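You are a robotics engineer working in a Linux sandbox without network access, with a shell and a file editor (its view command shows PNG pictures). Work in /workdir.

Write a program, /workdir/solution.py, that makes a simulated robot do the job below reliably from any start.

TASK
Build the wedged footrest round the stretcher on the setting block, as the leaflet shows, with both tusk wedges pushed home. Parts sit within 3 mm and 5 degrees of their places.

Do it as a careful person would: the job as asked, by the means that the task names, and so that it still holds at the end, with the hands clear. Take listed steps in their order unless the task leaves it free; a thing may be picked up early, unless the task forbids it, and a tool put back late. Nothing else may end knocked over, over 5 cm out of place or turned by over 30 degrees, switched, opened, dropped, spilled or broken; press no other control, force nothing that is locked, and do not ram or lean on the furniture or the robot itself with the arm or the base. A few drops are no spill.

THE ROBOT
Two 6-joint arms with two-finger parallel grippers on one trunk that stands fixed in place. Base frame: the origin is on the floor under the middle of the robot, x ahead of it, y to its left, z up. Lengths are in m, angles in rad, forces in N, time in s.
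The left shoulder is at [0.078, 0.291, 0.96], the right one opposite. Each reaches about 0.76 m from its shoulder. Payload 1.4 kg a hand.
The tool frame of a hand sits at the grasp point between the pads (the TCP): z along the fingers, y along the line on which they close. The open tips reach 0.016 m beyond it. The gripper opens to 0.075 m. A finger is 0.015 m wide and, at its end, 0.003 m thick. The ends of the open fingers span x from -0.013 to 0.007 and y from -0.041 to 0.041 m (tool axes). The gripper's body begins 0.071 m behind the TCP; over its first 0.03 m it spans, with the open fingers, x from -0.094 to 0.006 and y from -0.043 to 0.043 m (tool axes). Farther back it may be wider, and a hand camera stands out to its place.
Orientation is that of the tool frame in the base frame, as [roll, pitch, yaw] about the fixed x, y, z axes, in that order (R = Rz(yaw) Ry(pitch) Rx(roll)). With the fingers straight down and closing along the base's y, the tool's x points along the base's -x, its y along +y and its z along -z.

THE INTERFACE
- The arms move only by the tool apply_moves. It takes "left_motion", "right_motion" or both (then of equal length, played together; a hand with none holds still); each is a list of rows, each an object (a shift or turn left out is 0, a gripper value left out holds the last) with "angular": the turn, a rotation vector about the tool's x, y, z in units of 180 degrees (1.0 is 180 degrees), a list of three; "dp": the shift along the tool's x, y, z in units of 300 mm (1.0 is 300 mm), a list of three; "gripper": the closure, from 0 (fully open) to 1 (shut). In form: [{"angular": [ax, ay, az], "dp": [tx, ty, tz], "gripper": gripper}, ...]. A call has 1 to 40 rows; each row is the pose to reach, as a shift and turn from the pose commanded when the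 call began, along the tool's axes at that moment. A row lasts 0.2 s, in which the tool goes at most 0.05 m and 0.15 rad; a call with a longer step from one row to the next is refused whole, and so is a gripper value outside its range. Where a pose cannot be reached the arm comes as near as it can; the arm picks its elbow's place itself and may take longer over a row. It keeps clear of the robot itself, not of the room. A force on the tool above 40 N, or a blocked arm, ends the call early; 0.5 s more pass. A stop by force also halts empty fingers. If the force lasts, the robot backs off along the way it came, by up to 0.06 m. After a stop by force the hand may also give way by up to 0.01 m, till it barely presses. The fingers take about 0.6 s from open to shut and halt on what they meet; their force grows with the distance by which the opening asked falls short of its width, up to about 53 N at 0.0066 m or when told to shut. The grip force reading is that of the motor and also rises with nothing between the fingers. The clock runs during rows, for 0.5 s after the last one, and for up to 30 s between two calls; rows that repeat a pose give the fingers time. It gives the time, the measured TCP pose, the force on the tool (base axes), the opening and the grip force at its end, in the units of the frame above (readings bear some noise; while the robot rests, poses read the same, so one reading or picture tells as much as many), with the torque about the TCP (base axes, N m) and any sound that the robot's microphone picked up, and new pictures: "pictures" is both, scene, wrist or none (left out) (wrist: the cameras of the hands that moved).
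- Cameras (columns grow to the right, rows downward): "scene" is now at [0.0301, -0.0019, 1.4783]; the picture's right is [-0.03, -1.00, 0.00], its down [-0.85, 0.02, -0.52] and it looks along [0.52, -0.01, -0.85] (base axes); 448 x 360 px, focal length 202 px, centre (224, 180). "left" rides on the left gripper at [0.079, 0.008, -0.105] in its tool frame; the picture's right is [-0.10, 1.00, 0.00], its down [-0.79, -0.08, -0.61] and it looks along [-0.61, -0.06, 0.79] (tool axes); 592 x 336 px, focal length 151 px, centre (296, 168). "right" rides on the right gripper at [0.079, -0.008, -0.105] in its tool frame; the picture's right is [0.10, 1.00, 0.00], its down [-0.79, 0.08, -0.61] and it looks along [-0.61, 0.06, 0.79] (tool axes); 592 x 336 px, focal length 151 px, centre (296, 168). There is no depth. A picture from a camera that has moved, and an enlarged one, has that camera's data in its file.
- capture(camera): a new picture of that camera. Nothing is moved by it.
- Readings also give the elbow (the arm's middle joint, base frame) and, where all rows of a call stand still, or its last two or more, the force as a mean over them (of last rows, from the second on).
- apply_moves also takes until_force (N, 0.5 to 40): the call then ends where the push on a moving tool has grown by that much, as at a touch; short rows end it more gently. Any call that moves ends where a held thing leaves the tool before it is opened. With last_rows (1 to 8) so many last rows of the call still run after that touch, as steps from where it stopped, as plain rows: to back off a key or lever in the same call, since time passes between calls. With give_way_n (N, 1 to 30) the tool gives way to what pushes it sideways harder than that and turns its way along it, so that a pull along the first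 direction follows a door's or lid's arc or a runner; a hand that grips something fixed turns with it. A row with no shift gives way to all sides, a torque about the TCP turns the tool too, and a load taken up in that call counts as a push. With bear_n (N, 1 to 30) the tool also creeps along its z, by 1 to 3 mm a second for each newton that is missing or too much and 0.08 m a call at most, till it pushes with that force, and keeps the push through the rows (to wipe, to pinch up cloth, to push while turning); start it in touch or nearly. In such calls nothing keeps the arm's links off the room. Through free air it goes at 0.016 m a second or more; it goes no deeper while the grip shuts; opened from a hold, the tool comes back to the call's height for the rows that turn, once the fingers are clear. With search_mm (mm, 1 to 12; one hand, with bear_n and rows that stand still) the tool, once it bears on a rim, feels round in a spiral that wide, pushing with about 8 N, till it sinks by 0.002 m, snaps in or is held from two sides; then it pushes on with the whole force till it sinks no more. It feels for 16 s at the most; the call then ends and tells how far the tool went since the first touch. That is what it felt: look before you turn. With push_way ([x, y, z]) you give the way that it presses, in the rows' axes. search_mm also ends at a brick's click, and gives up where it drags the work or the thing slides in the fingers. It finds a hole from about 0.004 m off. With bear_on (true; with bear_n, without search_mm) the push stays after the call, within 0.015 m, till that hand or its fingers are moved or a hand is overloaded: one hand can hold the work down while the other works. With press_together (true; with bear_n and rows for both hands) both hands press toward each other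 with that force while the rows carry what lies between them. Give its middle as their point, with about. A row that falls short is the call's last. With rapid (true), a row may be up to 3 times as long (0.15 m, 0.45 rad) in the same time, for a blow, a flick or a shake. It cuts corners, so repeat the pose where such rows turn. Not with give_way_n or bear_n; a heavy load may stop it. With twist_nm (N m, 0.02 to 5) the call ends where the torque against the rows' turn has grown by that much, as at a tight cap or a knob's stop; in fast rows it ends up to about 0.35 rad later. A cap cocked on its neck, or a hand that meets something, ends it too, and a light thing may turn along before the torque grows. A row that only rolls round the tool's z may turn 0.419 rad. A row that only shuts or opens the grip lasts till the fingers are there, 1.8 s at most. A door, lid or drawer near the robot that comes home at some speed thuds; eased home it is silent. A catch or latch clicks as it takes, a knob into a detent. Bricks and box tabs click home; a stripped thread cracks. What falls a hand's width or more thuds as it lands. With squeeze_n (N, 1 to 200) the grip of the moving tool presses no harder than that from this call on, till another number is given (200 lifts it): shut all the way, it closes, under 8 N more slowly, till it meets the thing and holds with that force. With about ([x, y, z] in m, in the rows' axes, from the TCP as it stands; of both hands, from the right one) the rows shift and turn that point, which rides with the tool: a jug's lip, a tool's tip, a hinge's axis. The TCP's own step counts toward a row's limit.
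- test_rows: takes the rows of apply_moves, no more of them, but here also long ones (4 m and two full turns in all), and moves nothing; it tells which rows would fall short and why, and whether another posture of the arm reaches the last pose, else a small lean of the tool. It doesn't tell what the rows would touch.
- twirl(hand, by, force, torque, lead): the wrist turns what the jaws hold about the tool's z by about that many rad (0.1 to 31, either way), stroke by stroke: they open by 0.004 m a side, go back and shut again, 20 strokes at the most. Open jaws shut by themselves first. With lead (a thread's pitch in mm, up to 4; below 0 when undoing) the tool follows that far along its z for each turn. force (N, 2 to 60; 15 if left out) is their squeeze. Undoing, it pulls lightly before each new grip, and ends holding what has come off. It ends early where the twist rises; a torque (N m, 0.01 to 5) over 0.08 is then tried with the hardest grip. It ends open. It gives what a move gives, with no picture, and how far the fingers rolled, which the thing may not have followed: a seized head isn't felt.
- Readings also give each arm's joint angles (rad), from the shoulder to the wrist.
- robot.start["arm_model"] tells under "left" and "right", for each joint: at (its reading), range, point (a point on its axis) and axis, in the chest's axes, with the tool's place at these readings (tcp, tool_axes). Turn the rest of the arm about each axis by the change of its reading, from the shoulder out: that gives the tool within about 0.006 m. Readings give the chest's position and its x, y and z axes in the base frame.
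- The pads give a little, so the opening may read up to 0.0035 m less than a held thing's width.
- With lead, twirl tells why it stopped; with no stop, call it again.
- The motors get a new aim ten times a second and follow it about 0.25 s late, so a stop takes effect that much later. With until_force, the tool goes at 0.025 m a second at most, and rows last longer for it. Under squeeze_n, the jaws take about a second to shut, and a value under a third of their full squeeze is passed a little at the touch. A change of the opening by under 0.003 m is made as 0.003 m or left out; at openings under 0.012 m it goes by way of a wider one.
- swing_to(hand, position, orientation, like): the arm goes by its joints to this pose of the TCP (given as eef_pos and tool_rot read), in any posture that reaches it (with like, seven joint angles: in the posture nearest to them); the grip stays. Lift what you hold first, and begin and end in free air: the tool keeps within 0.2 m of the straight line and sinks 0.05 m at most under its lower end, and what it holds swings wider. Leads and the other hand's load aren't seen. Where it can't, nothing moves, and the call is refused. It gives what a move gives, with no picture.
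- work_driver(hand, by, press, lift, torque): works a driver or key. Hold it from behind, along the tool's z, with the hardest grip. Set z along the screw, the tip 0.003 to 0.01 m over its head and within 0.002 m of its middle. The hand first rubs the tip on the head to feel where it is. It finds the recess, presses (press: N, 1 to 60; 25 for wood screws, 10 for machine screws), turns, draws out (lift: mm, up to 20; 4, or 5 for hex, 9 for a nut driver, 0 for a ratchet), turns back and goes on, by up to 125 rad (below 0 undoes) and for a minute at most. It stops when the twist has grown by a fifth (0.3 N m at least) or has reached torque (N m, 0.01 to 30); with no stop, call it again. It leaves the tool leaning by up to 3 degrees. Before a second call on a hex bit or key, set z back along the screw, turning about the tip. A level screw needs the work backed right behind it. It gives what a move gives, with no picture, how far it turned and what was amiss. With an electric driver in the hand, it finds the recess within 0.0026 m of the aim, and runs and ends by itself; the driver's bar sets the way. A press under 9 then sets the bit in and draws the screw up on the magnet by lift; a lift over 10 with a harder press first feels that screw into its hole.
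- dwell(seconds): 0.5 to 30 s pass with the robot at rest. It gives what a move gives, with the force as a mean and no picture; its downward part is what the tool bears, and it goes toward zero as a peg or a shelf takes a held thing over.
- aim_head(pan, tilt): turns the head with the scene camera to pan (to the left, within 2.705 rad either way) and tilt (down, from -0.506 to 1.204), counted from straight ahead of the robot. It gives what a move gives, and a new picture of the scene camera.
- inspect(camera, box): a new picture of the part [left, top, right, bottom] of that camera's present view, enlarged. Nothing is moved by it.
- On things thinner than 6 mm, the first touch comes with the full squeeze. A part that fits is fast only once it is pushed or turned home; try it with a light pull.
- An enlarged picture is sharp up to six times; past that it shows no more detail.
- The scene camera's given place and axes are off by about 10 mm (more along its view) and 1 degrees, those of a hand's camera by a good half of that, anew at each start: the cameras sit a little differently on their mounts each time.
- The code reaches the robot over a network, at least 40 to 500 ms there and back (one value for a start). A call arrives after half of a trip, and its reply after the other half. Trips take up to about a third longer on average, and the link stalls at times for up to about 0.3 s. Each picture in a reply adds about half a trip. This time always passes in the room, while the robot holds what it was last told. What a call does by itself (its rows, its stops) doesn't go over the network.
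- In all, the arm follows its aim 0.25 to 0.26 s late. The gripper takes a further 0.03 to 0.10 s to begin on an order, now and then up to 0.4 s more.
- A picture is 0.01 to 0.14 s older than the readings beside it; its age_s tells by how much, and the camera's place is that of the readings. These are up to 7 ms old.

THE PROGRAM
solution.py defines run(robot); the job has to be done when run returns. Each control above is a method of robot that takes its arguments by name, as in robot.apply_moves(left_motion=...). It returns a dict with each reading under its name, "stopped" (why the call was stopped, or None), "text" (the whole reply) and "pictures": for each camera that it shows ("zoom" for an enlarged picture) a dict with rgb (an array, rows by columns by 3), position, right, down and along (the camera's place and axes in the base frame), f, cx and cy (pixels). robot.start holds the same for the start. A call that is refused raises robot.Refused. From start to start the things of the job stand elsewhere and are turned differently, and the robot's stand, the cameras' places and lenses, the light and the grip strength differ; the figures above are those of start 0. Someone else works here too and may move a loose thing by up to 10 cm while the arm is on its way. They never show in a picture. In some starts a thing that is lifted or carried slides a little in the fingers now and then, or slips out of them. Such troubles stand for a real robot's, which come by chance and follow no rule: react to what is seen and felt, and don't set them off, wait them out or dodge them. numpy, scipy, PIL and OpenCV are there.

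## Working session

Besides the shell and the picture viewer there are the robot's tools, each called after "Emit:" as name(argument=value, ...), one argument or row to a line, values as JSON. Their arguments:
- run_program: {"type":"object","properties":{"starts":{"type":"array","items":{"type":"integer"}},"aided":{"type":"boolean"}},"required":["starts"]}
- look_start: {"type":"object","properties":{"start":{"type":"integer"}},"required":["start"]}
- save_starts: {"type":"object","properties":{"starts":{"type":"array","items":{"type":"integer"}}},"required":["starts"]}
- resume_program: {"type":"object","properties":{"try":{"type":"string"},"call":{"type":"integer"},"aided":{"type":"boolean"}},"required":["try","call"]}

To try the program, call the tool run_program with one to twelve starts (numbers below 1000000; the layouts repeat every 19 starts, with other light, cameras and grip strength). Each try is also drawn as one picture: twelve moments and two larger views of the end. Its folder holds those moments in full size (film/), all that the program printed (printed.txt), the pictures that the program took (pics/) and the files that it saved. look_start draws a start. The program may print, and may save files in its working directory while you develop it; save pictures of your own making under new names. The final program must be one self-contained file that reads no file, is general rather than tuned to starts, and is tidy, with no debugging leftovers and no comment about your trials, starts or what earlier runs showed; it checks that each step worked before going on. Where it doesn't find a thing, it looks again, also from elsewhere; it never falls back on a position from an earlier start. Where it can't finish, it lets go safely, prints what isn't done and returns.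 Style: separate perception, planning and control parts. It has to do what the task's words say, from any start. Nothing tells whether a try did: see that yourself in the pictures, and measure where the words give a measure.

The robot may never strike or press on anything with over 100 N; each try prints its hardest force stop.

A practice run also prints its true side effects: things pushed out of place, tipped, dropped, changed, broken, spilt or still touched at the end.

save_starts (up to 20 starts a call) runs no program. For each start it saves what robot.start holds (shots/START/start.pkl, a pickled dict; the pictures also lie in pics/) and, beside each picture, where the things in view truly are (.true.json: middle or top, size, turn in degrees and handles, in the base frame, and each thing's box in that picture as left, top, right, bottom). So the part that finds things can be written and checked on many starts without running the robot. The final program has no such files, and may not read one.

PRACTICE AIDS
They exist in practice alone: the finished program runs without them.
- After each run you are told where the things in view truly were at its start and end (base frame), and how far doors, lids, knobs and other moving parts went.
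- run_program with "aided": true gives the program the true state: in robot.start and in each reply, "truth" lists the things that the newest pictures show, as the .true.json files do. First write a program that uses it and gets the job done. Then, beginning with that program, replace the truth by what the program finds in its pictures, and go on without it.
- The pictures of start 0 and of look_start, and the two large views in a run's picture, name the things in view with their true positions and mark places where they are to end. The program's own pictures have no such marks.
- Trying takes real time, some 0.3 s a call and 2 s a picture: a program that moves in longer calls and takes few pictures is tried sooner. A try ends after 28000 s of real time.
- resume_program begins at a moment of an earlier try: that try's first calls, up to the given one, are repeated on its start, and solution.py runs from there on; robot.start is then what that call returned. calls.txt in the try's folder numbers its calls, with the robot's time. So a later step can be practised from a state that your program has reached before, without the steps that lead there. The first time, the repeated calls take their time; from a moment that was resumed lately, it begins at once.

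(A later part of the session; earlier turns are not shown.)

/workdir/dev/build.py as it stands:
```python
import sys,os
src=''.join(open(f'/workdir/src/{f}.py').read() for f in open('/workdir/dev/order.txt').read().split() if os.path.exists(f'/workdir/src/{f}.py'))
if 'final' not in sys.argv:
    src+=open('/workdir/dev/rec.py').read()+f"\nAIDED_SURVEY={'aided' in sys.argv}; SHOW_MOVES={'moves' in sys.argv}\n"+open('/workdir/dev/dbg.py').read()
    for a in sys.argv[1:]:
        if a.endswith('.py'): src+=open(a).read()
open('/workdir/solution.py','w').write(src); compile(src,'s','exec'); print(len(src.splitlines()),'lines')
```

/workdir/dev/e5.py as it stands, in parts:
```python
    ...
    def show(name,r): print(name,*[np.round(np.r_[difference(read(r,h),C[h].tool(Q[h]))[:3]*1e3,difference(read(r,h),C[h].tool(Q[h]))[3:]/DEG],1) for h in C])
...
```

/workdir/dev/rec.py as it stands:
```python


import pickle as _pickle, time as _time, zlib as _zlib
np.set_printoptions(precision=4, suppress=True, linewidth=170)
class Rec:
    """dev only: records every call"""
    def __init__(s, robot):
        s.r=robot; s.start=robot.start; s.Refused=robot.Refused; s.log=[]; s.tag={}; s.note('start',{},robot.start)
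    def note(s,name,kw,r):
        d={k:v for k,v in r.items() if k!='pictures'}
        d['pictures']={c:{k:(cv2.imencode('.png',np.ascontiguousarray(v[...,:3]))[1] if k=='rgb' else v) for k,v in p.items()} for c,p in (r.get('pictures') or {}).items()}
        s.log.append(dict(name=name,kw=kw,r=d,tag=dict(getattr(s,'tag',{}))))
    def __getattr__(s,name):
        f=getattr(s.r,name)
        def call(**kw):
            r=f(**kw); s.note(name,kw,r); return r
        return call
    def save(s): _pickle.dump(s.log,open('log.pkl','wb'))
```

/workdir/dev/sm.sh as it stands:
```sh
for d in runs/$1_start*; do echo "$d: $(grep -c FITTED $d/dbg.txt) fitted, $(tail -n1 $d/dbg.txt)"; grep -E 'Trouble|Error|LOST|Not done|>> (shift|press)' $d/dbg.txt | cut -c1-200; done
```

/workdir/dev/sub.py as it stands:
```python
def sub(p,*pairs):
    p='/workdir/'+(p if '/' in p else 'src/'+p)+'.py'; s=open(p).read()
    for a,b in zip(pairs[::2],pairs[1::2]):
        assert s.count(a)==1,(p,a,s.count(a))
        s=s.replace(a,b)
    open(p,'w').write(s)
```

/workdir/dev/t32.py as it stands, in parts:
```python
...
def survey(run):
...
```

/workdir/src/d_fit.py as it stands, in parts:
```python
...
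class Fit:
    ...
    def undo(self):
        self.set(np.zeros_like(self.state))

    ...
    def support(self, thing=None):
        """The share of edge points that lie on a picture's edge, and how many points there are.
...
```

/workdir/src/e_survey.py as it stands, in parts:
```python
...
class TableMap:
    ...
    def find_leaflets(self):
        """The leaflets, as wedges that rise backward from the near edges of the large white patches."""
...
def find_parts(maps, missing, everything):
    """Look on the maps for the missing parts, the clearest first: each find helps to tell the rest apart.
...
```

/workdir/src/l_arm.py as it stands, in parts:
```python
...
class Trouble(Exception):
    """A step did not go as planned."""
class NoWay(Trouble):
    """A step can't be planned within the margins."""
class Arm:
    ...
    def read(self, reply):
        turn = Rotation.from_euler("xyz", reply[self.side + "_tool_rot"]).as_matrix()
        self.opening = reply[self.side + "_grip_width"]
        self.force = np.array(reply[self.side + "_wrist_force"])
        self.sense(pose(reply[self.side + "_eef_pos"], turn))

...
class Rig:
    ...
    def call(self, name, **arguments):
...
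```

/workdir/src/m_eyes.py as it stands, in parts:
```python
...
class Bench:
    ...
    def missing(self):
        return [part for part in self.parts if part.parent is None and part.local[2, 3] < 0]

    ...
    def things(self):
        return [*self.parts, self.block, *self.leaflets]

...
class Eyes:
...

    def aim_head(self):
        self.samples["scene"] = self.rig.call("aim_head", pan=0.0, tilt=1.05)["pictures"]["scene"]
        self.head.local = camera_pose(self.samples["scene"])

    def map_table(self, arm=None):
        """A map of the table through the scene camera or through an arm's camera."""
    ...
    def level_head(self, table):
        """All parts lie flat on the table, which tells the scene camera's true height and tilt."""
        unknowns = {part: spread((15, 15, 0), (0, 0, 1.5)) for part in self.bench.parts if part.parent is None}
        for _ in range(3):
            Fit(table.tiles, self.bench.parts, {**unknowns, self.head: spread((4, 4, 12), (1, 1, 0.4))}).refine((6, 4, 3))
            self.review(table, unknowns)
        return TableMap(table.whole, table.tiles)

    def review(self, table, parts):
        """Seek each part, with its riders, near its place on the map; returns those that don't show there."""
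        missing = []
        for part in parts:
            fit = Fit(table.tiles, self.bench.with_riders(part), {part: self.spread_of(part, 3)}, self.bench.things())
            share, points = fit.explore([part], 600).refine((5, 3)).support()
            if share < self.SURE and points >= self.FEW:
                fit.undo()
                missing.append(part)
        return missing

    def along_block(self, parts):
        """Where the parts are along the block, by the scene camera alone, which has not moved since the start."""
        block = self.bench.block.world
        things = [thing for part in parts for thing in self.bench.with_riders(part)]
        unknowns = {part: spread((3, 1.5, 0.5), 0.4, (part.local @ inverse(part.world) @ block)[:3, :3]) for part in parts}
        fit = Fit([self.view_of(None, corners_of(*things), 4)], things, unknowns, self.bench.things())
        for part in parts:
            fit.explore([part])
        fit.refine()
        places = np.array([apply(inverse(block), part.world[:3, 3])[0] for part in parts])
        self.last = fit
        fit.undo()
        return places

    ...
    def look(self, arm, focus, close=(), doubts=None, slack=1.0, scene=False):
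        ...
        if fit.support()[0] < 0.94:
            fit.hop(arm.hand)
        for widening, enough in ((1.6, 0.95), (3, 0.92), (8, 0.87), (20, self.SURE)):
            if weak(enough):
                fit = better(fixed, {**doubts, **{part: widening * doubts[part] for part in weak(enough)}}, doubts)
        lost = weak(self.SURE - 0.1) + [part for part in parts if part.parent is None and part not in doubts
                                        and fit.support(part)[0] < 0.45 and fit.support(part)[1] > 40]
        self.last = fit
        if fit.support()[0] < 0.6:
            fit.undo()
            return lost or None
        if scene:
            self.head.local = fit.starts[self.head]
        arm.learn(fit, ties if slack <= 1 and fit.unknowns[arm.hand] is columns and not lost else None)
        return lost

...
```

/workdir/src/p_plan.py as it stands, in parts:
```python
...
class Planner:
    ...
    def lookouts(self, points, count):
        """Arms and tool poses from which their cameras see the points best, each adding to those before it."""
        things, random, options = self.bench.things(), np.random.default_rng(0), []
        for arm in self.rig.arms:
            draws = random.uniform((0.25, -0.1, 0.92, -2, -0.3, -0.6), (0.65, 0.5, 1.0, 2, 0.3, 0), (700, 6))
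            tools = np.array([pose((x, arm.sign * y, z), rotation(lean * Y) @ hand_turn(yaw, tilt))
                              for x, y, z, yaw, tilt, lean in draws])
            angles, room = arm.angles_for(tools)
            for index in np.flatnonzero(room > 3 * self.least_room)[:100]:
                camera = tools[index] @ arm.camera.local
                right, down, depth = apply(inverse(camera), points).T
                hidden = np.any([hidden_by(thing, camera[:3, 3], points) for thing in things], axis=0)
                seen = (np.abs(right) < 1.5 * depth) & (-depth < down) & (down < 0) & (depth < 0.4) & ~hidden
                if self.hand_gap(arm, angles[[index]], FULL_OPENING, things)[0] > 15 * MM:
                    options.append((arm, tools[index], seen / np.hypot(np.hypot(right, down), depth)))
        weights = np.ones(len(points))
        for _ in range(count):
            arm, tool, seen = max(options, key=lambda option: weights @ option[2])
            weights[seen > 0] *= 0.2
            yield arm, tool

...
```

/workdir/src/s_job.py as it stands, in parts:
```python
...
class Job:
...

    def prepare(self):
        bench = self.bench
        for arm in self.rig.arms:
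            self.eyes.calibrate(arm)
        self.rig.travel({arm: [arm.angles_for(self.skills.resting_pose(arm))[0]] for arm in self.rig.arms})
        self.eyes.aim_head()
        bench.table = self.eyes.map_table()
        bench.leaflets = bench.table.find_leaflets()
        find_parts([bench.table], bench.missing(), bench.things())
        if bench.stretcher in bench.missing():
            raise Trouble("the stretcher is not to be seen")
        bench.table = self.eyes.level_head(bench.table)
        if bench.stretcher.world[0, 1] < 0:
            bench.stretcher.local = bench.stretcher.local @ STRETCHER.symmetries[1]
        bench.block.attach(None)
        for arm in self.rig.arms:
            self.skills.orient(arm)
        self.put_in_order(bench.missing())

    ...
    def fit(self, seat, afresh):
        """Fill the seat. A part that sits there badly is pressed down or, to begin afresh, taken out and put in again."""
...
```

Emit:
run_program(
  starts=[133,136,131,128,145,135,150,155],
  aided=true,
)

```text
start 133: the program ran to its end; ended at 947 s after 664 calls; force stops 0; side effects: none; picture: runs/034_start133/film.png
truly, at the start (base frame, m): leg board middle [0.512, 0.18, 0.8], turned -86.0 degrees; tusk wedge middle [0.395, 0.027, 0.777], turned -81.0 degrees; notched rail middle [0.507, -0.302, 0.756], turned 4.0 degrees; tread board middle [0.503, 0.277, 0.749], turned -5.0 degrees; leg board middle [0.6, -0.232, 0.8], turned -74.0 degrees; tusk wedge middle [0.43, -0.194, 0.777], turned -81.0 degrees; notched rail middle [0.499, -0.423, 0.756], turned 148.0 degrees; tread board middle [0.491, 0.414, 0.749], turned -4.0 degrees; walnut peg middle [0.401, -0.015, 0.766], turned -81.0 degrees; walnut peg middle [0.409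, -0.059, 0.766], turned -81.0 degrees; walnut peg middle [0.416, -0.102, 0.766], turned -81.0 degrees; walnut peg middle [0.423, -0.145, 0.766], turned -81.0 degrees; peg holder middle [0.412, -0.08, 0.749], turned -81.0 degrees; tenoned stretcher middle [0.551, 0.0, 0.799], turned -90.0 degrees
truly, at the end (base frame, m): leg board middle [0.551, 0.101, 0.8], turned -90.0 degrees; tusk wedge middle [0.551, 0.119, 0.805], turned 90.0 degrees; notched rail middle [0.499, 0.001, 0.844], turned 90.0 degrees; tread board middle [0.585, 0.002, 0.869], turned -90.0 degrees; leg board middle [0.551, -0.099, 0.8], turned -90.0 degrees; tusk wedge middle [0.551, -0.117, 0.805], turned -90.0 degrees; notched rail middle [0.603, 0.001, 0.844], turned -90.0 degrees; tread board middle [0.516, 0.001, 0.869], turned -90.0 degrees; walnut peg middle [0.586, 0.101, 0.858], turned -125.0 degrees; walnut peg middle [0.586, -0.099, 0.858], turned -11.0 degrees; walnut peg middle [0.516, -0.099, 0.858], turned -11.0 degrees; walnut peg middle [0.516, 0.101, 0.858], turned -80.0 degrees; star knob middle [0.446, -0.56, 0.752], turned 90.0 degrees; seat slat middle [0.499, -0.633, 0.75], turned 1.0 degrees; star knob middle [0.526, -0.56, 0.752], turned 90.0 degrees

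start 136: the program ran to its end; ended at 1472 s after 898 calls; force stops 0; side effects: none; picture: runs/034_start136/film.png
truly, at the start (base frame, m): leg board middle [0.567, 0.029, 0.8], turned -94.0 degrees; tusk wedge middle [0.391, 0.024, 0.777], turned -82.0 degrees; notched rail middle [0.388, -0.435, 0.756], turned 59.0 degrees; tread board middle [0.481, 0.113, 0.749], turned -5.0 degrees; leg board middle [0.563, -0.381, 0.8], turned -80.0 degrees; tusk wedge middle [0.424, -0.198, 0.777], turned -82.0 degrees; notched rail middle [0.609, -0.158, 0.756], turned 101.0 degrees; tread board middle [0.501, 0.25, 0.749], turned 6.0 degrees; walnut peg middle [0.397, -0.019, 0.766], turned -82.0 degrees; walnut peg middle [0.403, -0.062, 0.766], turned -82.0 degrees; walnut peg middle [0.41, -0.106, 0.766], turned -82.0 degrees; walnut peg middle [0.416, -0.15, 0.766], turned -82.0 degrees; peg holder middle [0.407, -0.084, 0.749], turned -82.0 degrees; tenoned stretcher middle [0.551, -0.15, 0.799], turned -90.0 degrees
truly, at the end (base frame, m): leg board middle [0.551, -0.051, 0.8], turned -90.0 degrees; tusk wedge middle [0.552, -0.033, 0.805], turned 90.0 degrees; notched rail middle [0.603, -0.151, 0.844], turned 90.0 degrees; tread board middle [0.586, -0.151, 0.869], turned 89.0 degrees; leg board middle [0.55, -0.251, 0.8], turned -90.0 degrees; tusk wedge middle [0.55, -0.269, 0.805], turned -90.0 degrees; notched rail middle [0.499, -0.151, 0.844], turned -90.0 degrees; tread board middle [0.516, -0.151, 0.869], turned -90.0 degrees; walnut peg middle [0.585, -0.251, 0.858], turned -35.0 degrees; walnut peg middle [0.516, -0.251, 0.858], turned 169.0 degrees; walnut peg middle [0.587, -0.051, 0.858], turned -147.0 degrees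; walnut peg middle [0.517, -0.051, 0.858], turned -4.0 degrees; star knob middle [0.446, -0.712, 0.752], turned 89.0 degrees

start 131: the program ran to its end; ended at 1382 s after 813 calls; force stops 0; side effects: none; picture: runs/034_start131/film.png
truly, at the start (base frame, m): leg board middle [0.553, 0.276, 0.8], turned -85.0 degrees; tusk wedge middle [0.361, 0.276, 0.777], turned -94.0 degrees; notched rail middle [0.536, -0.221, 0.756], turned -180.0 degrees; tread board middle [0.532, 0.389, 0.749], turned 15.0 degrees; leg board middle [0.618, -0.077, 0.8], turned -98.0 degrees; tusk wedge middle [0.347, 0.052, 0.777], turned -94.0 degrees; notched rail middle [0.5, -0.364, 0.756], turned 11.0 degrees; tread board middle [0.505, 0.529, 0.749], turned -5.0 degrees; walnut peg middle [0.358, 0.233, 0.766], turned -94.0 degrees; walnut peg middle [0.356, 0.189, 0.766], turned -94.0 degrees; walnut peg middle [0.353, 0.145, 0.766], turned -94.0 degrees; walnut peg middle [0.35, 0.101, 0.766], turned -94.0 degrees; peg holder middle [0.354, 0.167, 0.749], turned -94.0 degrees; tenoned stretcher middle [0.551, 0.1, 0.799], turned -90.0 degrees
truly, at the end (base frame, m): leg board middle [0.552, 0.201, 0.8], turned -90.0 degrees; tusk wedge middle [0.552, 0.219, 0.805], turned 90.0 degrees; notched rail middle [0.604, 0.1, 0.844], turned 90.0 degrees; tread board middle [0.587, 0.1, 0.869], turned -90.0 degrees; leg board middle [0.552, 0.001, 0.8], turned -90.0 degrees; tusk wedge middle [0.552, -0.017, 0.805], turned -90.0 degrees; notched rail middle [0.5, 0.101, 0.844], turned 90.0 degrees; tread board middle [0.517, 0.1, 0.869], turned -90.0 degrees; walnut peg middle [0.587, 0.201, 0.858], turned -82.0 degrees; walnut peg middle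 [0.517, 0.001, 0.858], turned -101.0 degrees; walnut peg middle [0.517, 0.201, 0.858], turned -101.0 degrees; walnut peg middle [0.587, 0.001, 0.858], turned -34.0 degrees; star knob middle [0.446, -0.46, 0.752], turned 90.0 degrees; seat slat middle [0.496, -0.604, 0.75], turned 0.0 degrees; seat slat middle [0.499, -0.533, 0.75], turned 1.0 degrees

start 128: the program ran to its end; ended at 1102 s after 639 calls; force stops 0; side effects: none; picture: runs/034_start128/film.png
truly, at the start (base frame, m): leg board middle [0.599, 0.147, 0.8], turned -84.0 degrees; tusk wedge middle [0.348, 0.065, 0.777], turned -91.0 degrees; notched rail middle [0.454, 0.012, 0.756], turned 95.0 degrees; tread board middle [0.449, 0.229, 0.749], turned 3.0 degrees; leg board middle [0.508, -0.287, 0.8], turned -57.0 degrees; tusk wedge middle [0.342, -0.159, 0.777], turned -91.0 degrees; notched rail middle [0.509, -0.391, 0.756], turned 1.0 degrees; tread board middle [0.484, 0.32, 0.749], turned -5.0 degrees; walnut peg middle [0.347, 0.022, 0.766], turned -91.0 degrees; walnut peg middle [0.346, -0.022, 0.766], turned -91.0 degrees; walnut peg middle [0.345, -0.066, 0.766], turned -91.0 degrees; walnut peg middle [0.343, -0.11, 0.766], turned -91.0 degrees; peg holder middle [0.345, -0.044, 0.749], turned -91.0 degrees; tenoned stretcher middle [0.551, -0.05, 0.799], turned -90.0 degrees
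truly, at the end (base frame, m): leg board middle [0.552, 0.051, 0.8], turned -90.0 degrees; tusk wedge middle [0.552, 0.069, 0.805], turned 90.0 degrees; notched rail middle [0.5, -0.049, 0.844], turned 90.0 degrees; tread board middle [0.517, -0.049, 0.869], turned -90.0 degrees; leg board middle [0.551, -0.149, 0.8], turned -90.0 degrees; tusk wedge middle [0.551, -0.167, 0.805], turned -90.0 degrees; notched rail middle [0.603, -0.049, 0.844], turned 90.0 degrees; tread board middle [0.587, -0.049, 0.869], turned -90.0 degrees; walnut peg middle [0.516, -0.149, 0.858], turned -131.0 degrees; walnut peg middle [0.517, 0.051, 0.858], turned -169.0 degrees; walnut peg middle [0.587, 0.051, 0.858], turned -34.0 degrees; walnut peg middle [0.586, -0.149, 0.858], turned -146.0 degrees; star knob middle [0.446, -0.61, 0.752], turned 90.0 degrees; seat slat middle [0.499, -0.683, 0.75], turned 1.0 degrees; star knob middle [0.526, -0.61, 0.752], turned 90.0 degrees

start 145: the program ran to its end; ended at 1145 s after 735 calls; force stops 0; side effects: none; picture: runs/034_start145/film.png
truly, at the start (base frame, m): leg board middle [0.654, 0.177, 0.8], turned -86.0 degrees; tusk wedge middle [0.389, 0.174, 0.777], turned -93.0 degrees; notched rail middle [0.465, -0.028, 0.756], turned -91.0 degrees; tread board middle [0.491, 0.293, 0.749], turned 0.0 degrees; leg board middle [0.555, -0.235, 0.8], turned -52.0 degrees; tusk wedge middle [0.377, -0.049, 0.777], turned -93.0 degrees; notched rail middle [0.479, -0.382, 0.756], turned -153.0 degrees; tread board middle [0.562, 0.37, 0.749], turned 0.0 degrees; walnut peg middle [0.387, 0.131, 0.766], turned -93.0 degrees; walnut peg middle [0.385, 0.087, 0.766], turned -93.0 degrees; walnut peg middle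 [0.382, 0.043, 0.766], turned -93.0 degrees; walnut peg middle [0.38, -0.001, 0.766], turned -93.0 degrees; peg holder middle [0.383, 0.065, 0.749], turned -93.0 degrees; tenoned stretcher middle [0.551, 0.0, 0.799], turned -90.0 degrees
truly, at the end (base frame, m): leg board middle [0.551, 0.101, 0.8], turned -90.0 degrees; tusk wedge middle [0.551, 0.119, 0.805], turned 90.0 degrees; notched rail middle [0.499, 0.001, 0.844], turned -90.0 degrees; tread board middle [0.516, 0.0, 0.869], turned -90.0 degrees; leg board middle [0.552, -0.099, 0.8], turned -90.0 degrees; tusk wedge middle [0.552, -0.117, 0.805], turned -90.0 degrees; notched rail middle [0.603, 0.001, 0.844], turned -90.0 degrees; tread board middle [0.587, 0.001, 0.869], turned -90.0 degrees; walnut peg middle [0.587, -0.099, 0.858], turned -101.0 degrees; walnut peg middle [0.517, -0.099, 0.858], turned -79.0 degrees; walnut peg middle [0.516, 0.101, 0.858], turned -79.0 degrees; walnut peg middle [0.586, 0.101, 0.858], turned -101.0 degrees; star knob middle [0.446, -0.56, 0.752], turned 90.0 degrees; seat slat middle [0.499, -0.633, 0.75], turned 1.0 degrees; star knob middle [0.526, -0.56, 0.752], turned 90.0 degrees

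start 135: the program ran to its end; ended at 1133 s after 569 calls; force stops 0; side effects: none; picture: runs/034_start135/film.png
truly, at the start (base frame, m): leg board middle [0.297, 0.305, 0.8], turned -84.0 degrees; tusk wedge middle [0.276, 0.199, 0.777], turned -78.0 degrees; notched rail middle [0.343, -0.167, 0.756], turned 8.0 degrees; tread board middle [0.315, 0.37, 0.749], turned -1.0 degrees; leg board middle [0.448, -0.079, 0.8], turned -99.0 degrees; tusk wedge middle [0.321, -0.02, 0.777], turned -78.0 degrees; notched rail middle [0.477, -0.232, 0.756], turned -1.0 degrees; tread board middle [0.399, 0.516, 0.749], turned 4.0 degrees; walnut peg middle [0.285, 0.157, 0.766], turned -78.0 degrees; walnut peg middle [0.294, 0.114, 0.766], turned -78.0 degrees; walnut peg middle [0.303, 0.071, 0.766], turned -78.0 degrees; walnut peg middle [0.312, 0.028, 0.766], turned -78.0 degrees; tenoned stretcher middle [0.401, 0.1, 0.799], turned -90.0 degrees; star knob middle [0.296, -0.46, 0.752], turned 90.0 degrees; peg holder middle [0.298, 0.092, 0.749], turned -78.0 degrees; star knob middle [0.376, -0.46, 0.752], turned 90.0 degrees
truly, at the end (base frame, m): leg board middle [0.402, 0.2, 0.8], turned -90.0 degrees; tusk wedge middle [0.402, 0.218, 0.805], turned 90.0 degrees; notched rail middle [0.453, 0.1, 0.844], turned -90.0 degrees; tread board middle [0.367, 0.1, 0.869], turned -90.0 degrees; leg board middle [0.4, 0.0, 0.8], turned -90.0 degrees; tusk wedge middle [0.4, -0.018, 0.805], turned -90.0 degrees; notched rail middle [0.349, 0.101, 0.844], turned 89.0 degrees; tread board middle [0.436, 0.1, 0.869], turned -90.0 degrees; walnut peg middle [0.367, 0.201, 0.858], turned -60.0 degrees; walnut peg middle [0.366, 0.001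, 0.858], turned 132.0 degrees; walnut peg middle [0.435, 0.0, 0.858], turned -134.0 degrees; walnut peg middle [0.437, 0.2, 0.858], turned -31.0 degrees; star knob middle [0.296, -0.46, 0.752], turned 90.0 degrees; seat slat middle [0.349, -0.533, 0.75], turned 0.0 degrees; seat slat middle [0.346, -0.604, 0.75], turned 0.0 degrees; star knob middle [0.376, -0.46, 0.752], turned 90.0 degrees

start 150: the program ran to its end; ended at 1286 s after 867 calls; force stops 0; side effects: none; picture: runs/034_start150/film.png
truly, at the start (base frame, m): leg board middle [0.553, 0.276, 0.8], turned -85.0 degrees; tusk wedge middle [0.361, 0.276, 0.777], turned -94.0 degrees; notched rail middle [0.536, -0.221, 0.756], turned -180.0 degrees; tread board middle [0.532, 0.389, 0.749], turned 15.0 degrees; leg board middle [0.618, -0.077, 0.8], turned -98.0 degrees; tusk wedge middle [0.347, 0.052, 0.777], turned -94.0 degrees; notched rail middle [0.5, -0.364, 0.756], turned 11.0 degrees; tread board middle [0.505, 0.529, 0.749], turned -5.0 degrees; walnut peg middle [0.358, 0.233, 0.766], turned -94.0 degrees; walnut peg middle [0.356, 0.189, 0.766], turned -94.0 degrees; walnut peg middle [0.353, 0.145, 0.766], turned -94.0 degrees; walnut peg middle [0.35, 0.101, 0.766], turned -94.0 degrees; peg holder middle [0.354, 0.167, 0.749], turned -94.0 degrees; tenoned stretcher middle [0.551, 0.1, 0.799], turned -90.0 degrees
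truly, at the end (base frame, m): leg board middle [0.551, 0.201, 0.8], turned -90.0 degrees; tusk wedge middle [0.551, 0.219, 0.805], turned 90.0 degrees; notched rail middle [0.603, 0.101, 0.844], turned 90.0 degrees; tread board middle [0.586, 0.1, 0.869], turned -90.0 degrees; leg board middle [0.551, 0.001, 0.8], turned -90.0 degrees; tusk wedge middle [0.551, -0.017, 0.805], turned -90.0 degrees; notched rail middle [0.499, 0.1, 0.844], turned 90.0 degrees; tread board middle [0.516, 0.1, 0.869], turned -90.0 degrees; walnut peg middle [0.586, 0.2, 0.858], turned -169.0 degrees; walnut peg middle [0.516, 0.2, 0.858], turned 169.0 degrees; walnut peg middle [0.587, 0.001, 0.858], turned 146.0 degrees; walnut peg middle [0.516, 0.0, 0.858], turned -11.0 degrees; star knob middle [0.446, -0.46, 0.752], turned 90.0 degrees; seat slat middle [0.496, -0.604, 0.75], turned 0.0 degrees; seat slat middle [0.499, -0.533, 0.75], turned 1.0 degrees

start 155: the program ran to its end; ended at 1349 s after 845 calls; force stops 0; side effects: none; picture: runs/034_start155/film.png
truly, at the start (base frame, m): leg board middle [0.567, 0.029, 0.8], turned -94.0 degrees; tusk wedge middle [0.391, 0.024, 0.777], turned -82.0 degrees; notched rail middle [0.389, -0.435, 0.756], turned 59.0 degrees; tread board middle [0.481, 0.113, 0.749], turned -5.0 degrees; leg board middle [0.563, -0.381, 0.8], turned -80.0 degrees; tusk wedge middle [0.424, -0.198, 0.777], turned -82.0 degrees; notched rail middle [0.609, -0.158, 0.756], turned 101.0 degrees; tread board middle [0.5, 0.25, 0.749], turned 6.0 degrees; walnut peg middle [0.397, -0.019, 0.766], turned -82.0 degrees; walnut peg middle [0.404, -0.062, 0.766], turned -82.0 degrees; walnut peg middle [0.41, -0.106,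 0.766], turned -82.0 degrees; walnut peg middle [0.416, -0.149, 0.766], turned -82.0 degrees; peg holder middle [0.407, -0.084, 0.749], turned -82.0 degrees; tenoned stretcher middle [0.551, -0.15, 0.799], turned -90.0 degrees
truly, at the end (base frame, m): leg board middle [0.552, -0.051, 0.8], turned -91.0 degrees; tusk wedge middle [0.552, -0.033, 0.805], turned 89.0 degrees; notched rail middle [0.603, -0.152, 0.844], turned 89.0 degrees; tread board middle [0.586, -0.151, 0.869], turned 89.0 degrees; leg board middle [0.55, -0.251, 0.8], turned -91.0 degrees; tusk wedge middle [0.55, -0.269, 0.805], turned -91.0 degrees; notched rail middle [0.499, -0.15, 0.844], turned 89.0 degrees; tread board middle [0.516, -0.149, 0.869], turned -91.0 degrees; walnut peg middle [0.515, -0.25, 0.858], turned -147.0 degrees; walnut peg middle [0.587, -0.051, 0.858], turned -12.0 degrees; walnut peg middle [0.585, -0.251, 0.858], turned -12.0 degrees; walnut peg middle [0.517, -0.05, 0.858], turned -147.0 degrees; star knob middle [0.446, -0.71, 0.752], turned 90.0 degrees
```

```bash
cd /workdir; cp -r src src_ctx12a; ls runs/034_start133 | grep -v '^ov_' | tr '\n' ' '; bash dev/sm.sh 034; for d in runs/034_start*; do echo "$d pecks: $(awk '/>> sink/{if(c)printf "%s ",c; c=0} />> peck/{c++} END{print c}' $d/dbg.txt)"; done
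```

```text
calls.txt dbg.txt film film.png log.pkl looks.pkl map_0016.jpg pics printed.txt snaps.pkl solution.py states.pkl runs/034_start128: 11 fitted, END 639 1182
runs/034_start131: 11 fitted, END 813 1554
[230] >> press  right 
[316] >> shift rail 
[316] >> shift rail 
Trouble: there is no way to bring a rail to its place
[329] >> shift rail 
[329] >> shift rail 
[640] >> shift tread 
Trouble: stopped in row 7 (left hand): the held thing left the tool; the commanded pose is now the measured one
[671] >> shift tread 
runs/034_start133: 11 fitted, END 664 1076
runs/034_start135: 11 fitted, END 569 1248
[39] >> shift peg holder 
runs/034_start136: 11 fitted, END 898 1633
[32] >> shift leg 
[71] >> shift rail 
[274] >> shift wedge 
[398] >> shift rail 
Trouble: the tread has been moved
runs/034_start145: 11 fitted, END 735 1331
[269] >> shift rail 
[269] >> shift rail 
Trouble: the tread has been moved
runs/034_start150: 11 fitted, END 867 1514
[299] >> shift rail 
[299] >> shift rail 
Trouble: there is no way to bring a rail to its place
[311] >> shift rail 
[311] >> shift rail 
[720] look l hand[-0.2 -0.2 -0.1 -0.   0.1 -0. ] str:0.92/58 tre:0.32/143 leg:0.96/104 rai:1.00/10 tre:0.96/61 wed:1.00/32 | tre[0.1 1.3 0.  0.  0.  0. ] LOST ['tread'] (2.6s)
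Trouble: the tread is not where it was
[742] >> shift tread 
runs/034_start155: 11 fitted, END 845 1574
[33] >> shift rail 
[238] >> shift wedge 
[365] >> press  left 
runs/034_start128 pecks: 1 1 2 2 1 1 1 1 1 1
runs/034_start131 pecks: 1 1 3 2 1 1 1 1 1 1
runs/034_start133 pecks: 1 1 2 2 1 1 1 1 1 1
runs/034_start135 pecks: 1 1 2 2 1 1 1 1 1 1
runs/034_start136 pecks: 1 1 1 3 2 1 1 1 1 1 1
runs/034_start145 pecks: 2 1 2 2 1 1 1 1 1 1
runs/034_start150 pecks: 1 1 5 2 1 2 1 1 1 1
runs/034_start155 pecks: 1 1 1 2 2 1 1 1 1 1 1
```

```bash
cd /workdir; cat src/e_survey.py; sed -n 1,99p src/d_fit.py
```

```text
# ======================================================================================
# Perception: a map of the table
# ======================================================================================

NOWHERE = pose(-100 * Z)
BENCH_HALF_WIDTH = 0.58


class TableMap:
    """The table as from straight above, put together from a whole view and enlarged tiles of it."""

    CELL = 3 * MM
    XS, YS = np.arange(0.09, 0.9, CELL), np.arange(-0.8, 0.75, CELL)

    def __init__(self, whole, tiles):
        self.whole, self.tiles = whole, tiles
        self.layers, self.gains, self.bare = {}, [1.0], None
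        for tile in tiles:
            (first, _), (second, inside) = (self.project(view, TABLE) for view in (whole, tile))
            self.gains.append(np.median(first[inside] / second[inside], axis=0) if inside.any() else 1.0)
        self.table_colour, self.plain = self.find_table()
        self.top = cv2.fillConvexPoly(np.zeros_like(self.plain), cv2.convexHull(cv2.findNonZero(self.plain)), 1) > 0

    def points(self, height):
        return np.stack(np.broadcast_arrays(self.XS[:, None], self.YS, height), axis=-1)

    def cells(self, points):
        """Column and row in the map."""
        return (np.asarray(points)[..., 1::-1] - (self.YS[0], self.XS[0])) / self.CELL

    def project(self, view, height):
        pixels, depth = view.project(self.points(height))
        return view.sample(view.rgb, pixels).astype(np.float32) + 5, view.contains(pixels, depth, 0)

    def colours(self, height):
        if height not in self.layers:
            self.layers[height] = np.zeros((len(self.XS), len(self.YS), 3), np.float32)
            for view, gain in zip([self.whole, *self.tiles], self.gains):
                colours, inside = self.project(view, height)
                self.layers[height][inside] = (colours * gain)[inside]
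            for screen in self.whole.screens:
                hidden = hidden_by(screen, self.whole.camera.world[:3, 3], self.points(height).reshape(-1, 3), 2 * MM)
                self.layers[height][hidden.reshape(inside.shape)] = 0
        return self.layers[height]

    def find_table(self):
        """The table's colour, which changes smoothly with the light, and the cells in which it shows."""
        tone = np.log(cv2.GaussianBlur(self.colours(TABLE), (0, 0), 1) + 1)
        x, y, _ = np.moveaxis(self.points(TABLE), -1, 0)
        terms = np.stack([x ** 0, x, y], axis=-1)
        middle = (np.abs(x - 0.5) < 0.17) & (np.abs(y) < 0.45) & (tone.min(axis=2) > 1)
        plain = middle & (tone.sum(axis=2) < np.percentile(tone.sum(axis=2)[middle], 60))
        for _ in range(3):
            smooth = terms @ np.linalg.lstsq(terms[plain][::7], tone[plain][::7], rcond=None)[0]
            off = tone - smooth
            alike = (np.abs(off.mean(axis=2) + 0.05) < 0.25) & (np.abs(off[..., 0] - off[..., 2]) < 0.12)
            alike = cv2.morphologyEx(alike.astype(np.uint8), cv2.MORPH_OPEN, np.ones((5, 5)))
            labels = cv2.connectedComponents(alike, connectivity=4)[1]
            plain = np.isin(labels, labels[middle & (labels > 0)])
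        return np.exp(smooth), plain.astype(np.uint8)

    def wood(self, height, walnut=False):
        """From 0 to 1: how much each cell looks like wood.

        Pine is paler than the table or, in shade, yellower. Walnut is redder, and no paler.
        """
        off = np.log((self.colours(height) + 1) / self.table_colour)
        if walnut:
            return np.clip(np.minimum((off @ (1, -1.5, 0.5) - 0.05) / 0.07, (0.3 - off.mean(axis=2)) / 0.2), 0, 1)
        return np.clip(np.maximum((off.mean(axis=2) - 0.17) / 0.15, (off @ (0.5, 0.5, -1) - 0.07) / 0.1), 0, 1)

    def covered(self, things, height):
        """The cells in which these things show."""
        mask, eye = np.zeros((len(self.XS), len(self.YS)), np.uint8), self.whole.camera.world[:3, 3]
        for thing in things:
            sights = apply(thing.world, thing.shape.skin) - eye
            points = eye + sights * ((height - eye[2]) / np.minimum(sights[:, 2:], -0.05))
            cv2.fillConvexPoly(mask, cv2.convexHull(np.round(self.cells(points)).astype(np.int32)), 1)
        return mask > 0

    def mark_bare(self, parts):
        """For each cell, how far it is from where the table isn't seen to be bare. The parts don't count."""
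        free = self.plain | cv2.dilate(self.covered(parts, TABLE).astype(np.uint8), np.ones((11, 11)))
        free = cv2.morphologyEx(free, cv2.MORPH_CLOSE, np.ones((5, 5))) * self.top
        self.bare = cv2.distanceTransform(np.pad(free[1:-1, 1:-1], 1), cv2.DIST_L2, 3) * self.CELL

    def evidence(self, heights, known, walnut):
        """For each cell, whether unknown wood fills it between the heights: 1 if so, 0 if not, a half if that doesn't show."""
        return np.min([np.where(self.covered(known, height) | ~self.colours(height).any(axis=2), 0.5 - 0.4 * walnut,
                                self.wood(height, walnut)) for height in heights], axis=0)

    def find_leaflets(self):
        """The leaflets, as wedges that rise backward from the near edges of the large white patches."""
        ratio = self.colours(TABLE) / self.table_colour
        white = ((ratio[..., 2] > 1.45) & (ratio[..., 2] > 1.17 * ratio[..., 0])).astype(np.uint8)
        white = cv2.morphologyEx(white, cv2.MORPH_OPEN, np.ones((2, 2)))
        white = cv2.morphologyEx(white * (self.XS[:, None] > 0.4), cv2.MORPH_CLOSE, np.ones((7, 7)))
        found = []
        for outline in cv2.findContours(white, cv2.RETR_EXTERNAL, cv2.CHAIN_APPROX_SIMPLE)[0]:
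            if cv2.contourArea(outline) * self.CELL ** 2 > 0.015:
                hull = cv2.approxPolyDP(cv2.convexHull(outline), 3, True)[:, 0, ::-1] * self.CELL + (self.XS[0], self.YS[0])
                edges = [(start, end) for start, end in zip(hull, np.roll(hull, 1, axis=0)) if abs(unit(end - start)[1]) > 0.7]
                start, end = max(edges, key=lambda edge: abs(edge[1][1] - edge[0][1]) - (edge[0][0] + edge[1][0]))
                half = np.linalg.norm(end - start) / 2 / MM + 20
                profile = ((0, 0), (95, 275), (200, 275), (200, 0))
                shape = Shape(grain=100).add_solid([(x, y, z) for x, z in profile for y in (-half, half)])
                yaw = wrapped(np.arctan2(*(end - start)[::-1]) - np.pi / 2, np.pi)
                found.append(Frame(upright((*(start + end) / 2, TABLE), yaw), shape, name="leaflet"))
        return found


def likely_places(maps, kind, rest, known, count, strict):
    """The likeliest poses for a part that lies as in the rest pose: wood inside its outline and none round it.

    In a strict search only what shows of the top counts, which brings out half hidden parts.
    """
    table, corners = maps[0], apply(rest, kind.shape.box_corners())
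    half, (low, high) = corners[:, :2].max(axis=0), (corners[:, 2].min(), corners[:, 2].max())
    walnut = kind.proper in IN_HOLDER
    masks = [thing for thing in known if not walnut or thing.name in (PEG.name, WEDGE.name, "leaflet")]
    layers = [each.evidence([high] if strict else [low + 0.3 * (high - low), high], masks, walnut) for each in maps]
    wood = np.where((np.min(layers, axis=0) < 0.5) & (not walnut), np.min(layers, axis=0), np.max(layers, axis=0))
    taken = gaps(table.points((low + high) / 2), masks, 5 * MM) < -2 * MM
    wood = np.where(table.top, wood, 0.3).astype(np.float32)
    around, within = np.maximum(wood - 0.5 * strict, 0), np.where(taken, -1, wood - 0.5 * strict)
    span = np.arange(-int(np.hypot(*half) / table.CELL) - 5, int(np.hypot(*half) / table.CELL) + 6) * table.CELL
    best, best_yaw = np.full(wood.shape, -1.0), np.zeros(wood.shape)
    for yaw in np.linspace(0, np.pi, int(np.pi * half.max() / (4 * MM)) + 1, endpoint=False):
        local = np.stack(np.broadcast_arrays(span[:, None], span), axis=-1) @ rotation(yaw * Z)[:2, :2]
        beyond = np.abs(local) - half
        inside, band = beyond.max(axis=2) < 0, np.abs(beyond.max(axis=2) - 7 * MM) < 4 * MM
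        ends = band & (beyond[..., np.argmin(half)] < 3 * MM)
        score = (cv2.filter2D(within, -1, np.float32(inside / inside.sum()))
                 - cv2.filter2D(around, -1, np.float32(0.75 * band / band.sum() + 0.25 * ends / ends.sum())))
        best, best_yaw = np.maximum(best, score), np.where(score > best, yaw, best_yaw)
    for stretcher in (thing for thing in known if thing.name == STRETCHER.name):
        best[:, np.abs(table.YS - stretcher.world[1, 3]) > BENCH_HALF_WIDTH] = -1
    found = []
    while len(found) < count and best.max() > (0.03 if strict else 0.08 if walnut else 0.2):
        row, column = np.unravel_index(np.argmax(best), best.shape)
        found.append(upright((table.XS[row], table.YS[column], 0), best_yaw[row, column]) @ rest)
        reach = (max(int(0.25 * half.max() / table.CELL), 5), 5)
        cv2.ellipse(best, (int(column), int(row)), reach[::1 if half[0] > half[1] else -1],
                    90 - best_yaw[row, column] / DEG, 0, 360, -1, -1)
    return found


def find_parts(maps, missing, everything):
    """Look on the maps for the missing parts, the clearest first: each find helps to tell the rest apart.

    What rides on a part is looked for along with it. Those that are not found are left NOWHERE.
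    """
    missing, table = list(missing), maps[-1]
    rounds = ((6, False, 1, 0.9), (10, True, 1.5, 0.88), (16, False, 2, 0.85), (20, True, 2, 0.82), (36, False, 2, 0.8))
    for count, strict, width, least in rounds:
        known = [thing for thing in everything if not any(thing.rides_on(part) for part in missing)]
        trials = []
        for part in {part.kind: part for part in missing}.values():
            group = [thing for thing in everything if thing.rides_on(part)]
            shifts, turns = (5 * width ** 1.5, 5 * width, 3), (0.5, 0.5, width * 0.35 / np.ptp(part.shape.skin))
            for place in likely_places(maps, part.kind, pose(part.kind.lies_at * Z), known, count, strict):
                for half_turns in range(1 + (len(group) > 1)):
                    part.local = turned_about(place, place[:3, 3], half_turns * np.pi * Z)
                    fit = Fit(table.tiles, group, {part: spread(shifts, turns, place[:3, :3])}, known)
                    share, points = fit.explore([part], 600).refine((5, 3)).support()
                    trials.append((share * min(1, points / 60), part.kind, part.local))
        for share, kind, place in sorted(trials, key=lambda trial: -trial[0]):
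            part = next((part for part in missing if part.kind is kind), None)
            filling = apply(place, np.vstack([kind.shape.skin, kind.shape.skin / 2]))
            if part and share > least and gaps(filling, known).min() > -4 * MM:
                sight = place[:3, 3] - table.whole.camera.world[:3, 3]
                part.local = upright(place[:3, 3] + sight * (kind.lies_at - place[2, 3]) / sight[2], yaw_of(place))
                missing.remove(part)
                known += [thing for thing in everything if thing.rides_on(part)]
    for part in missing:
        part.local = NOWHERE


def guesses_for(maps, proper, known):
    """Kinds and poses in which a part may have come to rest any way up, on the table or on other things."""
    eye, guesses = maps[-1].whole.camera.world[:3, 3], []
    for kind, lift in itertools.product([proper, *proper.fallen], (0, 18 * MM)):
        for place in likely_places(maps, kind, pose((kind.lies_at + lift) * Z), known, 2, False):
            sight = unit(place[:3, 3] - eye)
            before = shifted(place, -0.17 * sight)
            landed = shifted(before, free_fall(apply(before, kind.shape.skin[::3]), known, sight))
            for spot, half_turns in itertools.product((place, landed), (0, 1)):
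                guess = Part(kind, turned_about(spot, spot[:3, 3], half_turns * np.pi * Z))
                if not any(other is kind and guess.is_near(earlier, 7 * MM) for other, earlier in guesses):
                    guesses.append((kind, guess.local))
    return guesses


def contest(views, part, guesses, things):
    """Fit the part to the views from each guess and leave it at the best. Returns that fit's merit and share."""
    group, trials = [thing for thing in things if thing.rides_on(part)], [(0, 0, part.kind, NOWHERE)]
    twins = [thing for thing in things if thing.name == part.name and thing is not part]
    for kind, place in guesses:
        part.become(kind)
        part.local = place
        fit = Fit(views, group, {part: any_way(part, 6)}, things, 3).explore([part], 800).refine((6, 4, 3))
        if gaps(apply(part.local, kind.shape.skin / 2), twins).min() > -2 * MM:
            trials.append((fit.merit(), fit.support()[0], kind, part.local))
    merit, share, kind, place = max(trials, key=lambda trial: trial[0])
    part.become(kind)
    part.local = place
    return merit, share


# ======================================================================================
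# Perception: fitting shapes to the edges in pictures
# ======================================================================================

class Frame:
    """A pose that may ride on another frame and may carry a shape."""

    def __init__(self, local, shape=None, parent=None, name=""):
        self.local, self.shape, self.parent, self.name = np.array(local, float), shape, parent, name

    @property
    def world(self):
        return self.local if self.parent is None else self.parent.world @ self.local

    def attach(self, parent):
        """Ride on another frame from now on, staying where it is."""
        world = self.world
        self.parent, self.local = parent, world if parent is None else inverse(parent.world) @ world

    @contextlib.contextmanager
    def imagined(self, local, parent):
        kept, self.local, self.parent = (self.local, self.parent), local, parent
        yield
        self.local, self.parent = kept

    def rides_on(self, other):
        return self is other or (self.parent is not None and self.parent.rides_on(other))


class Part(Frame):
    """It is doubted if it may not be where it is thought to be, and tumbled if it rests in no orderly way."""

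    def __init__(self, kind, local, parent=None):
        super().__init__(local, kind.shape, parent, kind.name)
        self.kind, self.doubted, self.tumbled = kind, False, False

    def become(self, kind):
        """Take on the axes of another way to lie, staying where it is."""
        self.local = self.local @ inverse(self.kind.axes) @ kind.axes
        self.kind, self.shape = kind, kind.shape

    def is_near(self, place, tolerance):
        corners = self.shape.box_corners()
        offsets = apply(place @ self.kind.symmetries, corners) - apply(self.world, corners)
        return np.linalg.norm(offsets, axis=2).max(axis=1).min() < tolerance


def spread(shift, turn, axes=np.eye(3), about=(0, 0, 0)):
    """A frame's uncertainty, as columns of steps: mm along and degrees about the given axes."""
    shifts, turns = axes * np.broadcast_to(shift, 3) * MM, axes * np.broadcast_to(turn, 3) * DEG
    columns = np.block([[shifts, np.cross(about, turns.T).T], [np.zeros((3, 3)), turns]])
    return columns[:, np.abs(columns).sum(axis=0) > 0]


def any_way(part, shift):
    """The spread of a part that may be off in every way, by so many mm at its ends. A peg's spin doesn't show."""
    half = (part.shape.high - part.shape.low) / 2
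    turns = np.minimum(shift * MM / np.sqrt(half @ half - half ** 2) / DEG, 2 * shift)
    return spread(shift, turns * (1 - np.abs(part.kind.axes[2, :3]) * (part.kind.proper is PEG)), part.local[:3, :3])


def hidden_by(thing, eye, points, margin=-0.4 * MM):
    """Which of the points the thing's solids hide from the eye."""
    back = inverse(thing.world)
    eye, points = apply(back, eye), apply(back, points)
    hidden = np.zeros(len(points), bool)
    low, high = np.minimum(points.min(axis=0), eye), np.maximum(points.max(axis=0), eye)
    if np.any((low > thing.shape.high + 2 * MM) | (high < thing.shape.low - 2 * MM)):
        return hidden
    for planes in thing.shape.solids:
        at_eye = planes[:, :3] @ eye + planes[:, 3] - margin
        slope = points @ planes[:, :3].T + planes[:, 3] - margin - at_eye
        crossing = -at_eye / np.where(np.abs(slope) < 1e-12, 1e-12, slope)
        enters = np.where(slope < 0, crossing, 0).max(axis=1)
        leaves = np.where(slope >= 0, crossing, 1).min(axis=1)
        hidden |= np.maximum(enters, 0) < np.minimum(leaves, 1)
    return hidden


def gaps(points, things, far=40 * MM):
    """About how far each point is from the nearest of the things, up to far."""
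    flat = points.reshape(-1, 3)
    result = np.full(len(flat), far)
    low, high = flat.min(axis=0) - far, flat.max(axis=0) + far
    for thing in things:
        world = thing.world
        corners = apply(world, thing.shape.box_corners())
        if np.any((corners.min(axis=0) > high) | (corners.max(axis=0) < low)):
            continue
        local = apply(inverse(world), flat)
        near = np.flatnonzero(np.all((local > thing.shape.low - far) & (local < thing.shape.high + far), axis=1))
        for planes in thing.shape.solids if len(near) else ():
            result[near] = np.minimum(result[near], (local[near] @ planes[:, :3].T + planes[:, 3]).max(axis=1))
    return result.reshape(points.shape[:-1])


def free_fall(points, things, way=-Z):
```

```bash
cd /workdir; cat > /tmp/e.py <<'E'
exec(open('dev/sub.py').read())
sub('m_eyes','''        self.last = fit
        fit.undo()
        return places''','''        fit.undo()
        return places''','''        self.last = fit
        if fit.support()[0] < 0.6:''','''        if fit.support()[0] < 0.6:''',
'''    def aim_head(self):
        self.samples["scene"] = self.rig.call("aim_head", pan=0.0, tilt=1.05)["pictures"]["scene"]
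''','''    def aim_head(self, pan, tilt):
        self.samples["scene"] = self.rig.call("aim_head", pan=pan, tilt=tilt)["pictures"]["scene"]
''')
sub('s_job','''        self.eyes.aim_head()
        bench.table = self.eyes.map_table()
        bench.leaflets = bench.table.find_leaflets()
        find_parts([bench.table], bench.missing(), bench.things())
        if bench.stretcher in bench.missing():
            raise Trouble("the stretcher is not to be seen")
        bench.table = self.eyes.level_head(bench.table)
''','''        bench.table = self.eyes.level_head(self.survey())
''','''    def prepare(self):
''','''    def survey(self):
        """Find the parts on a map of the table; with the head turned otherwise, if the stretcher doesn't show."""
        bench = self.bench
        for pan, tilt in ((0.0, 1.05), (0.25, 0.95), (-0.25, 0.95)):
            self.eyes.aim_head(pan, tilt)
            table = self.eyes.map_table()
            bench.leaflets = table.find_leaflets()
            find_parts([table], bench.missing(), bench.things())
            if bench.stretcher not in bench.missing():
                return table
        raise Trouble("the stretcher is not to be seen")

    def prepare(self):
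''')
sub('p_plan','''        weights = np.ones(len(points))
        for _ in range(count):''','''        if not options:
            raise NoWay("there is no place to look from")
        weights = np.ones(len(points))
        for _ in range(count):''')
sub('dev/build','''if 'final' not in sys.argv:
''','''if 'final' not in sys.argv:
    for a in ("        fit.undo()\\n        return places","        if fit.support()[0] < 0.6:"):
        assert src.count(a)==1; src=src.replace(a,"        self.last = fit\\n"+a)
''')
E
python3 /tmp/e.py; python3 dev/build.py moves; df -h /workdir | tail -1; du -sh runs
```

```text
2711 lines
/dev/vda        252G  9.5G   72G  12% /
8.0G	runs
```

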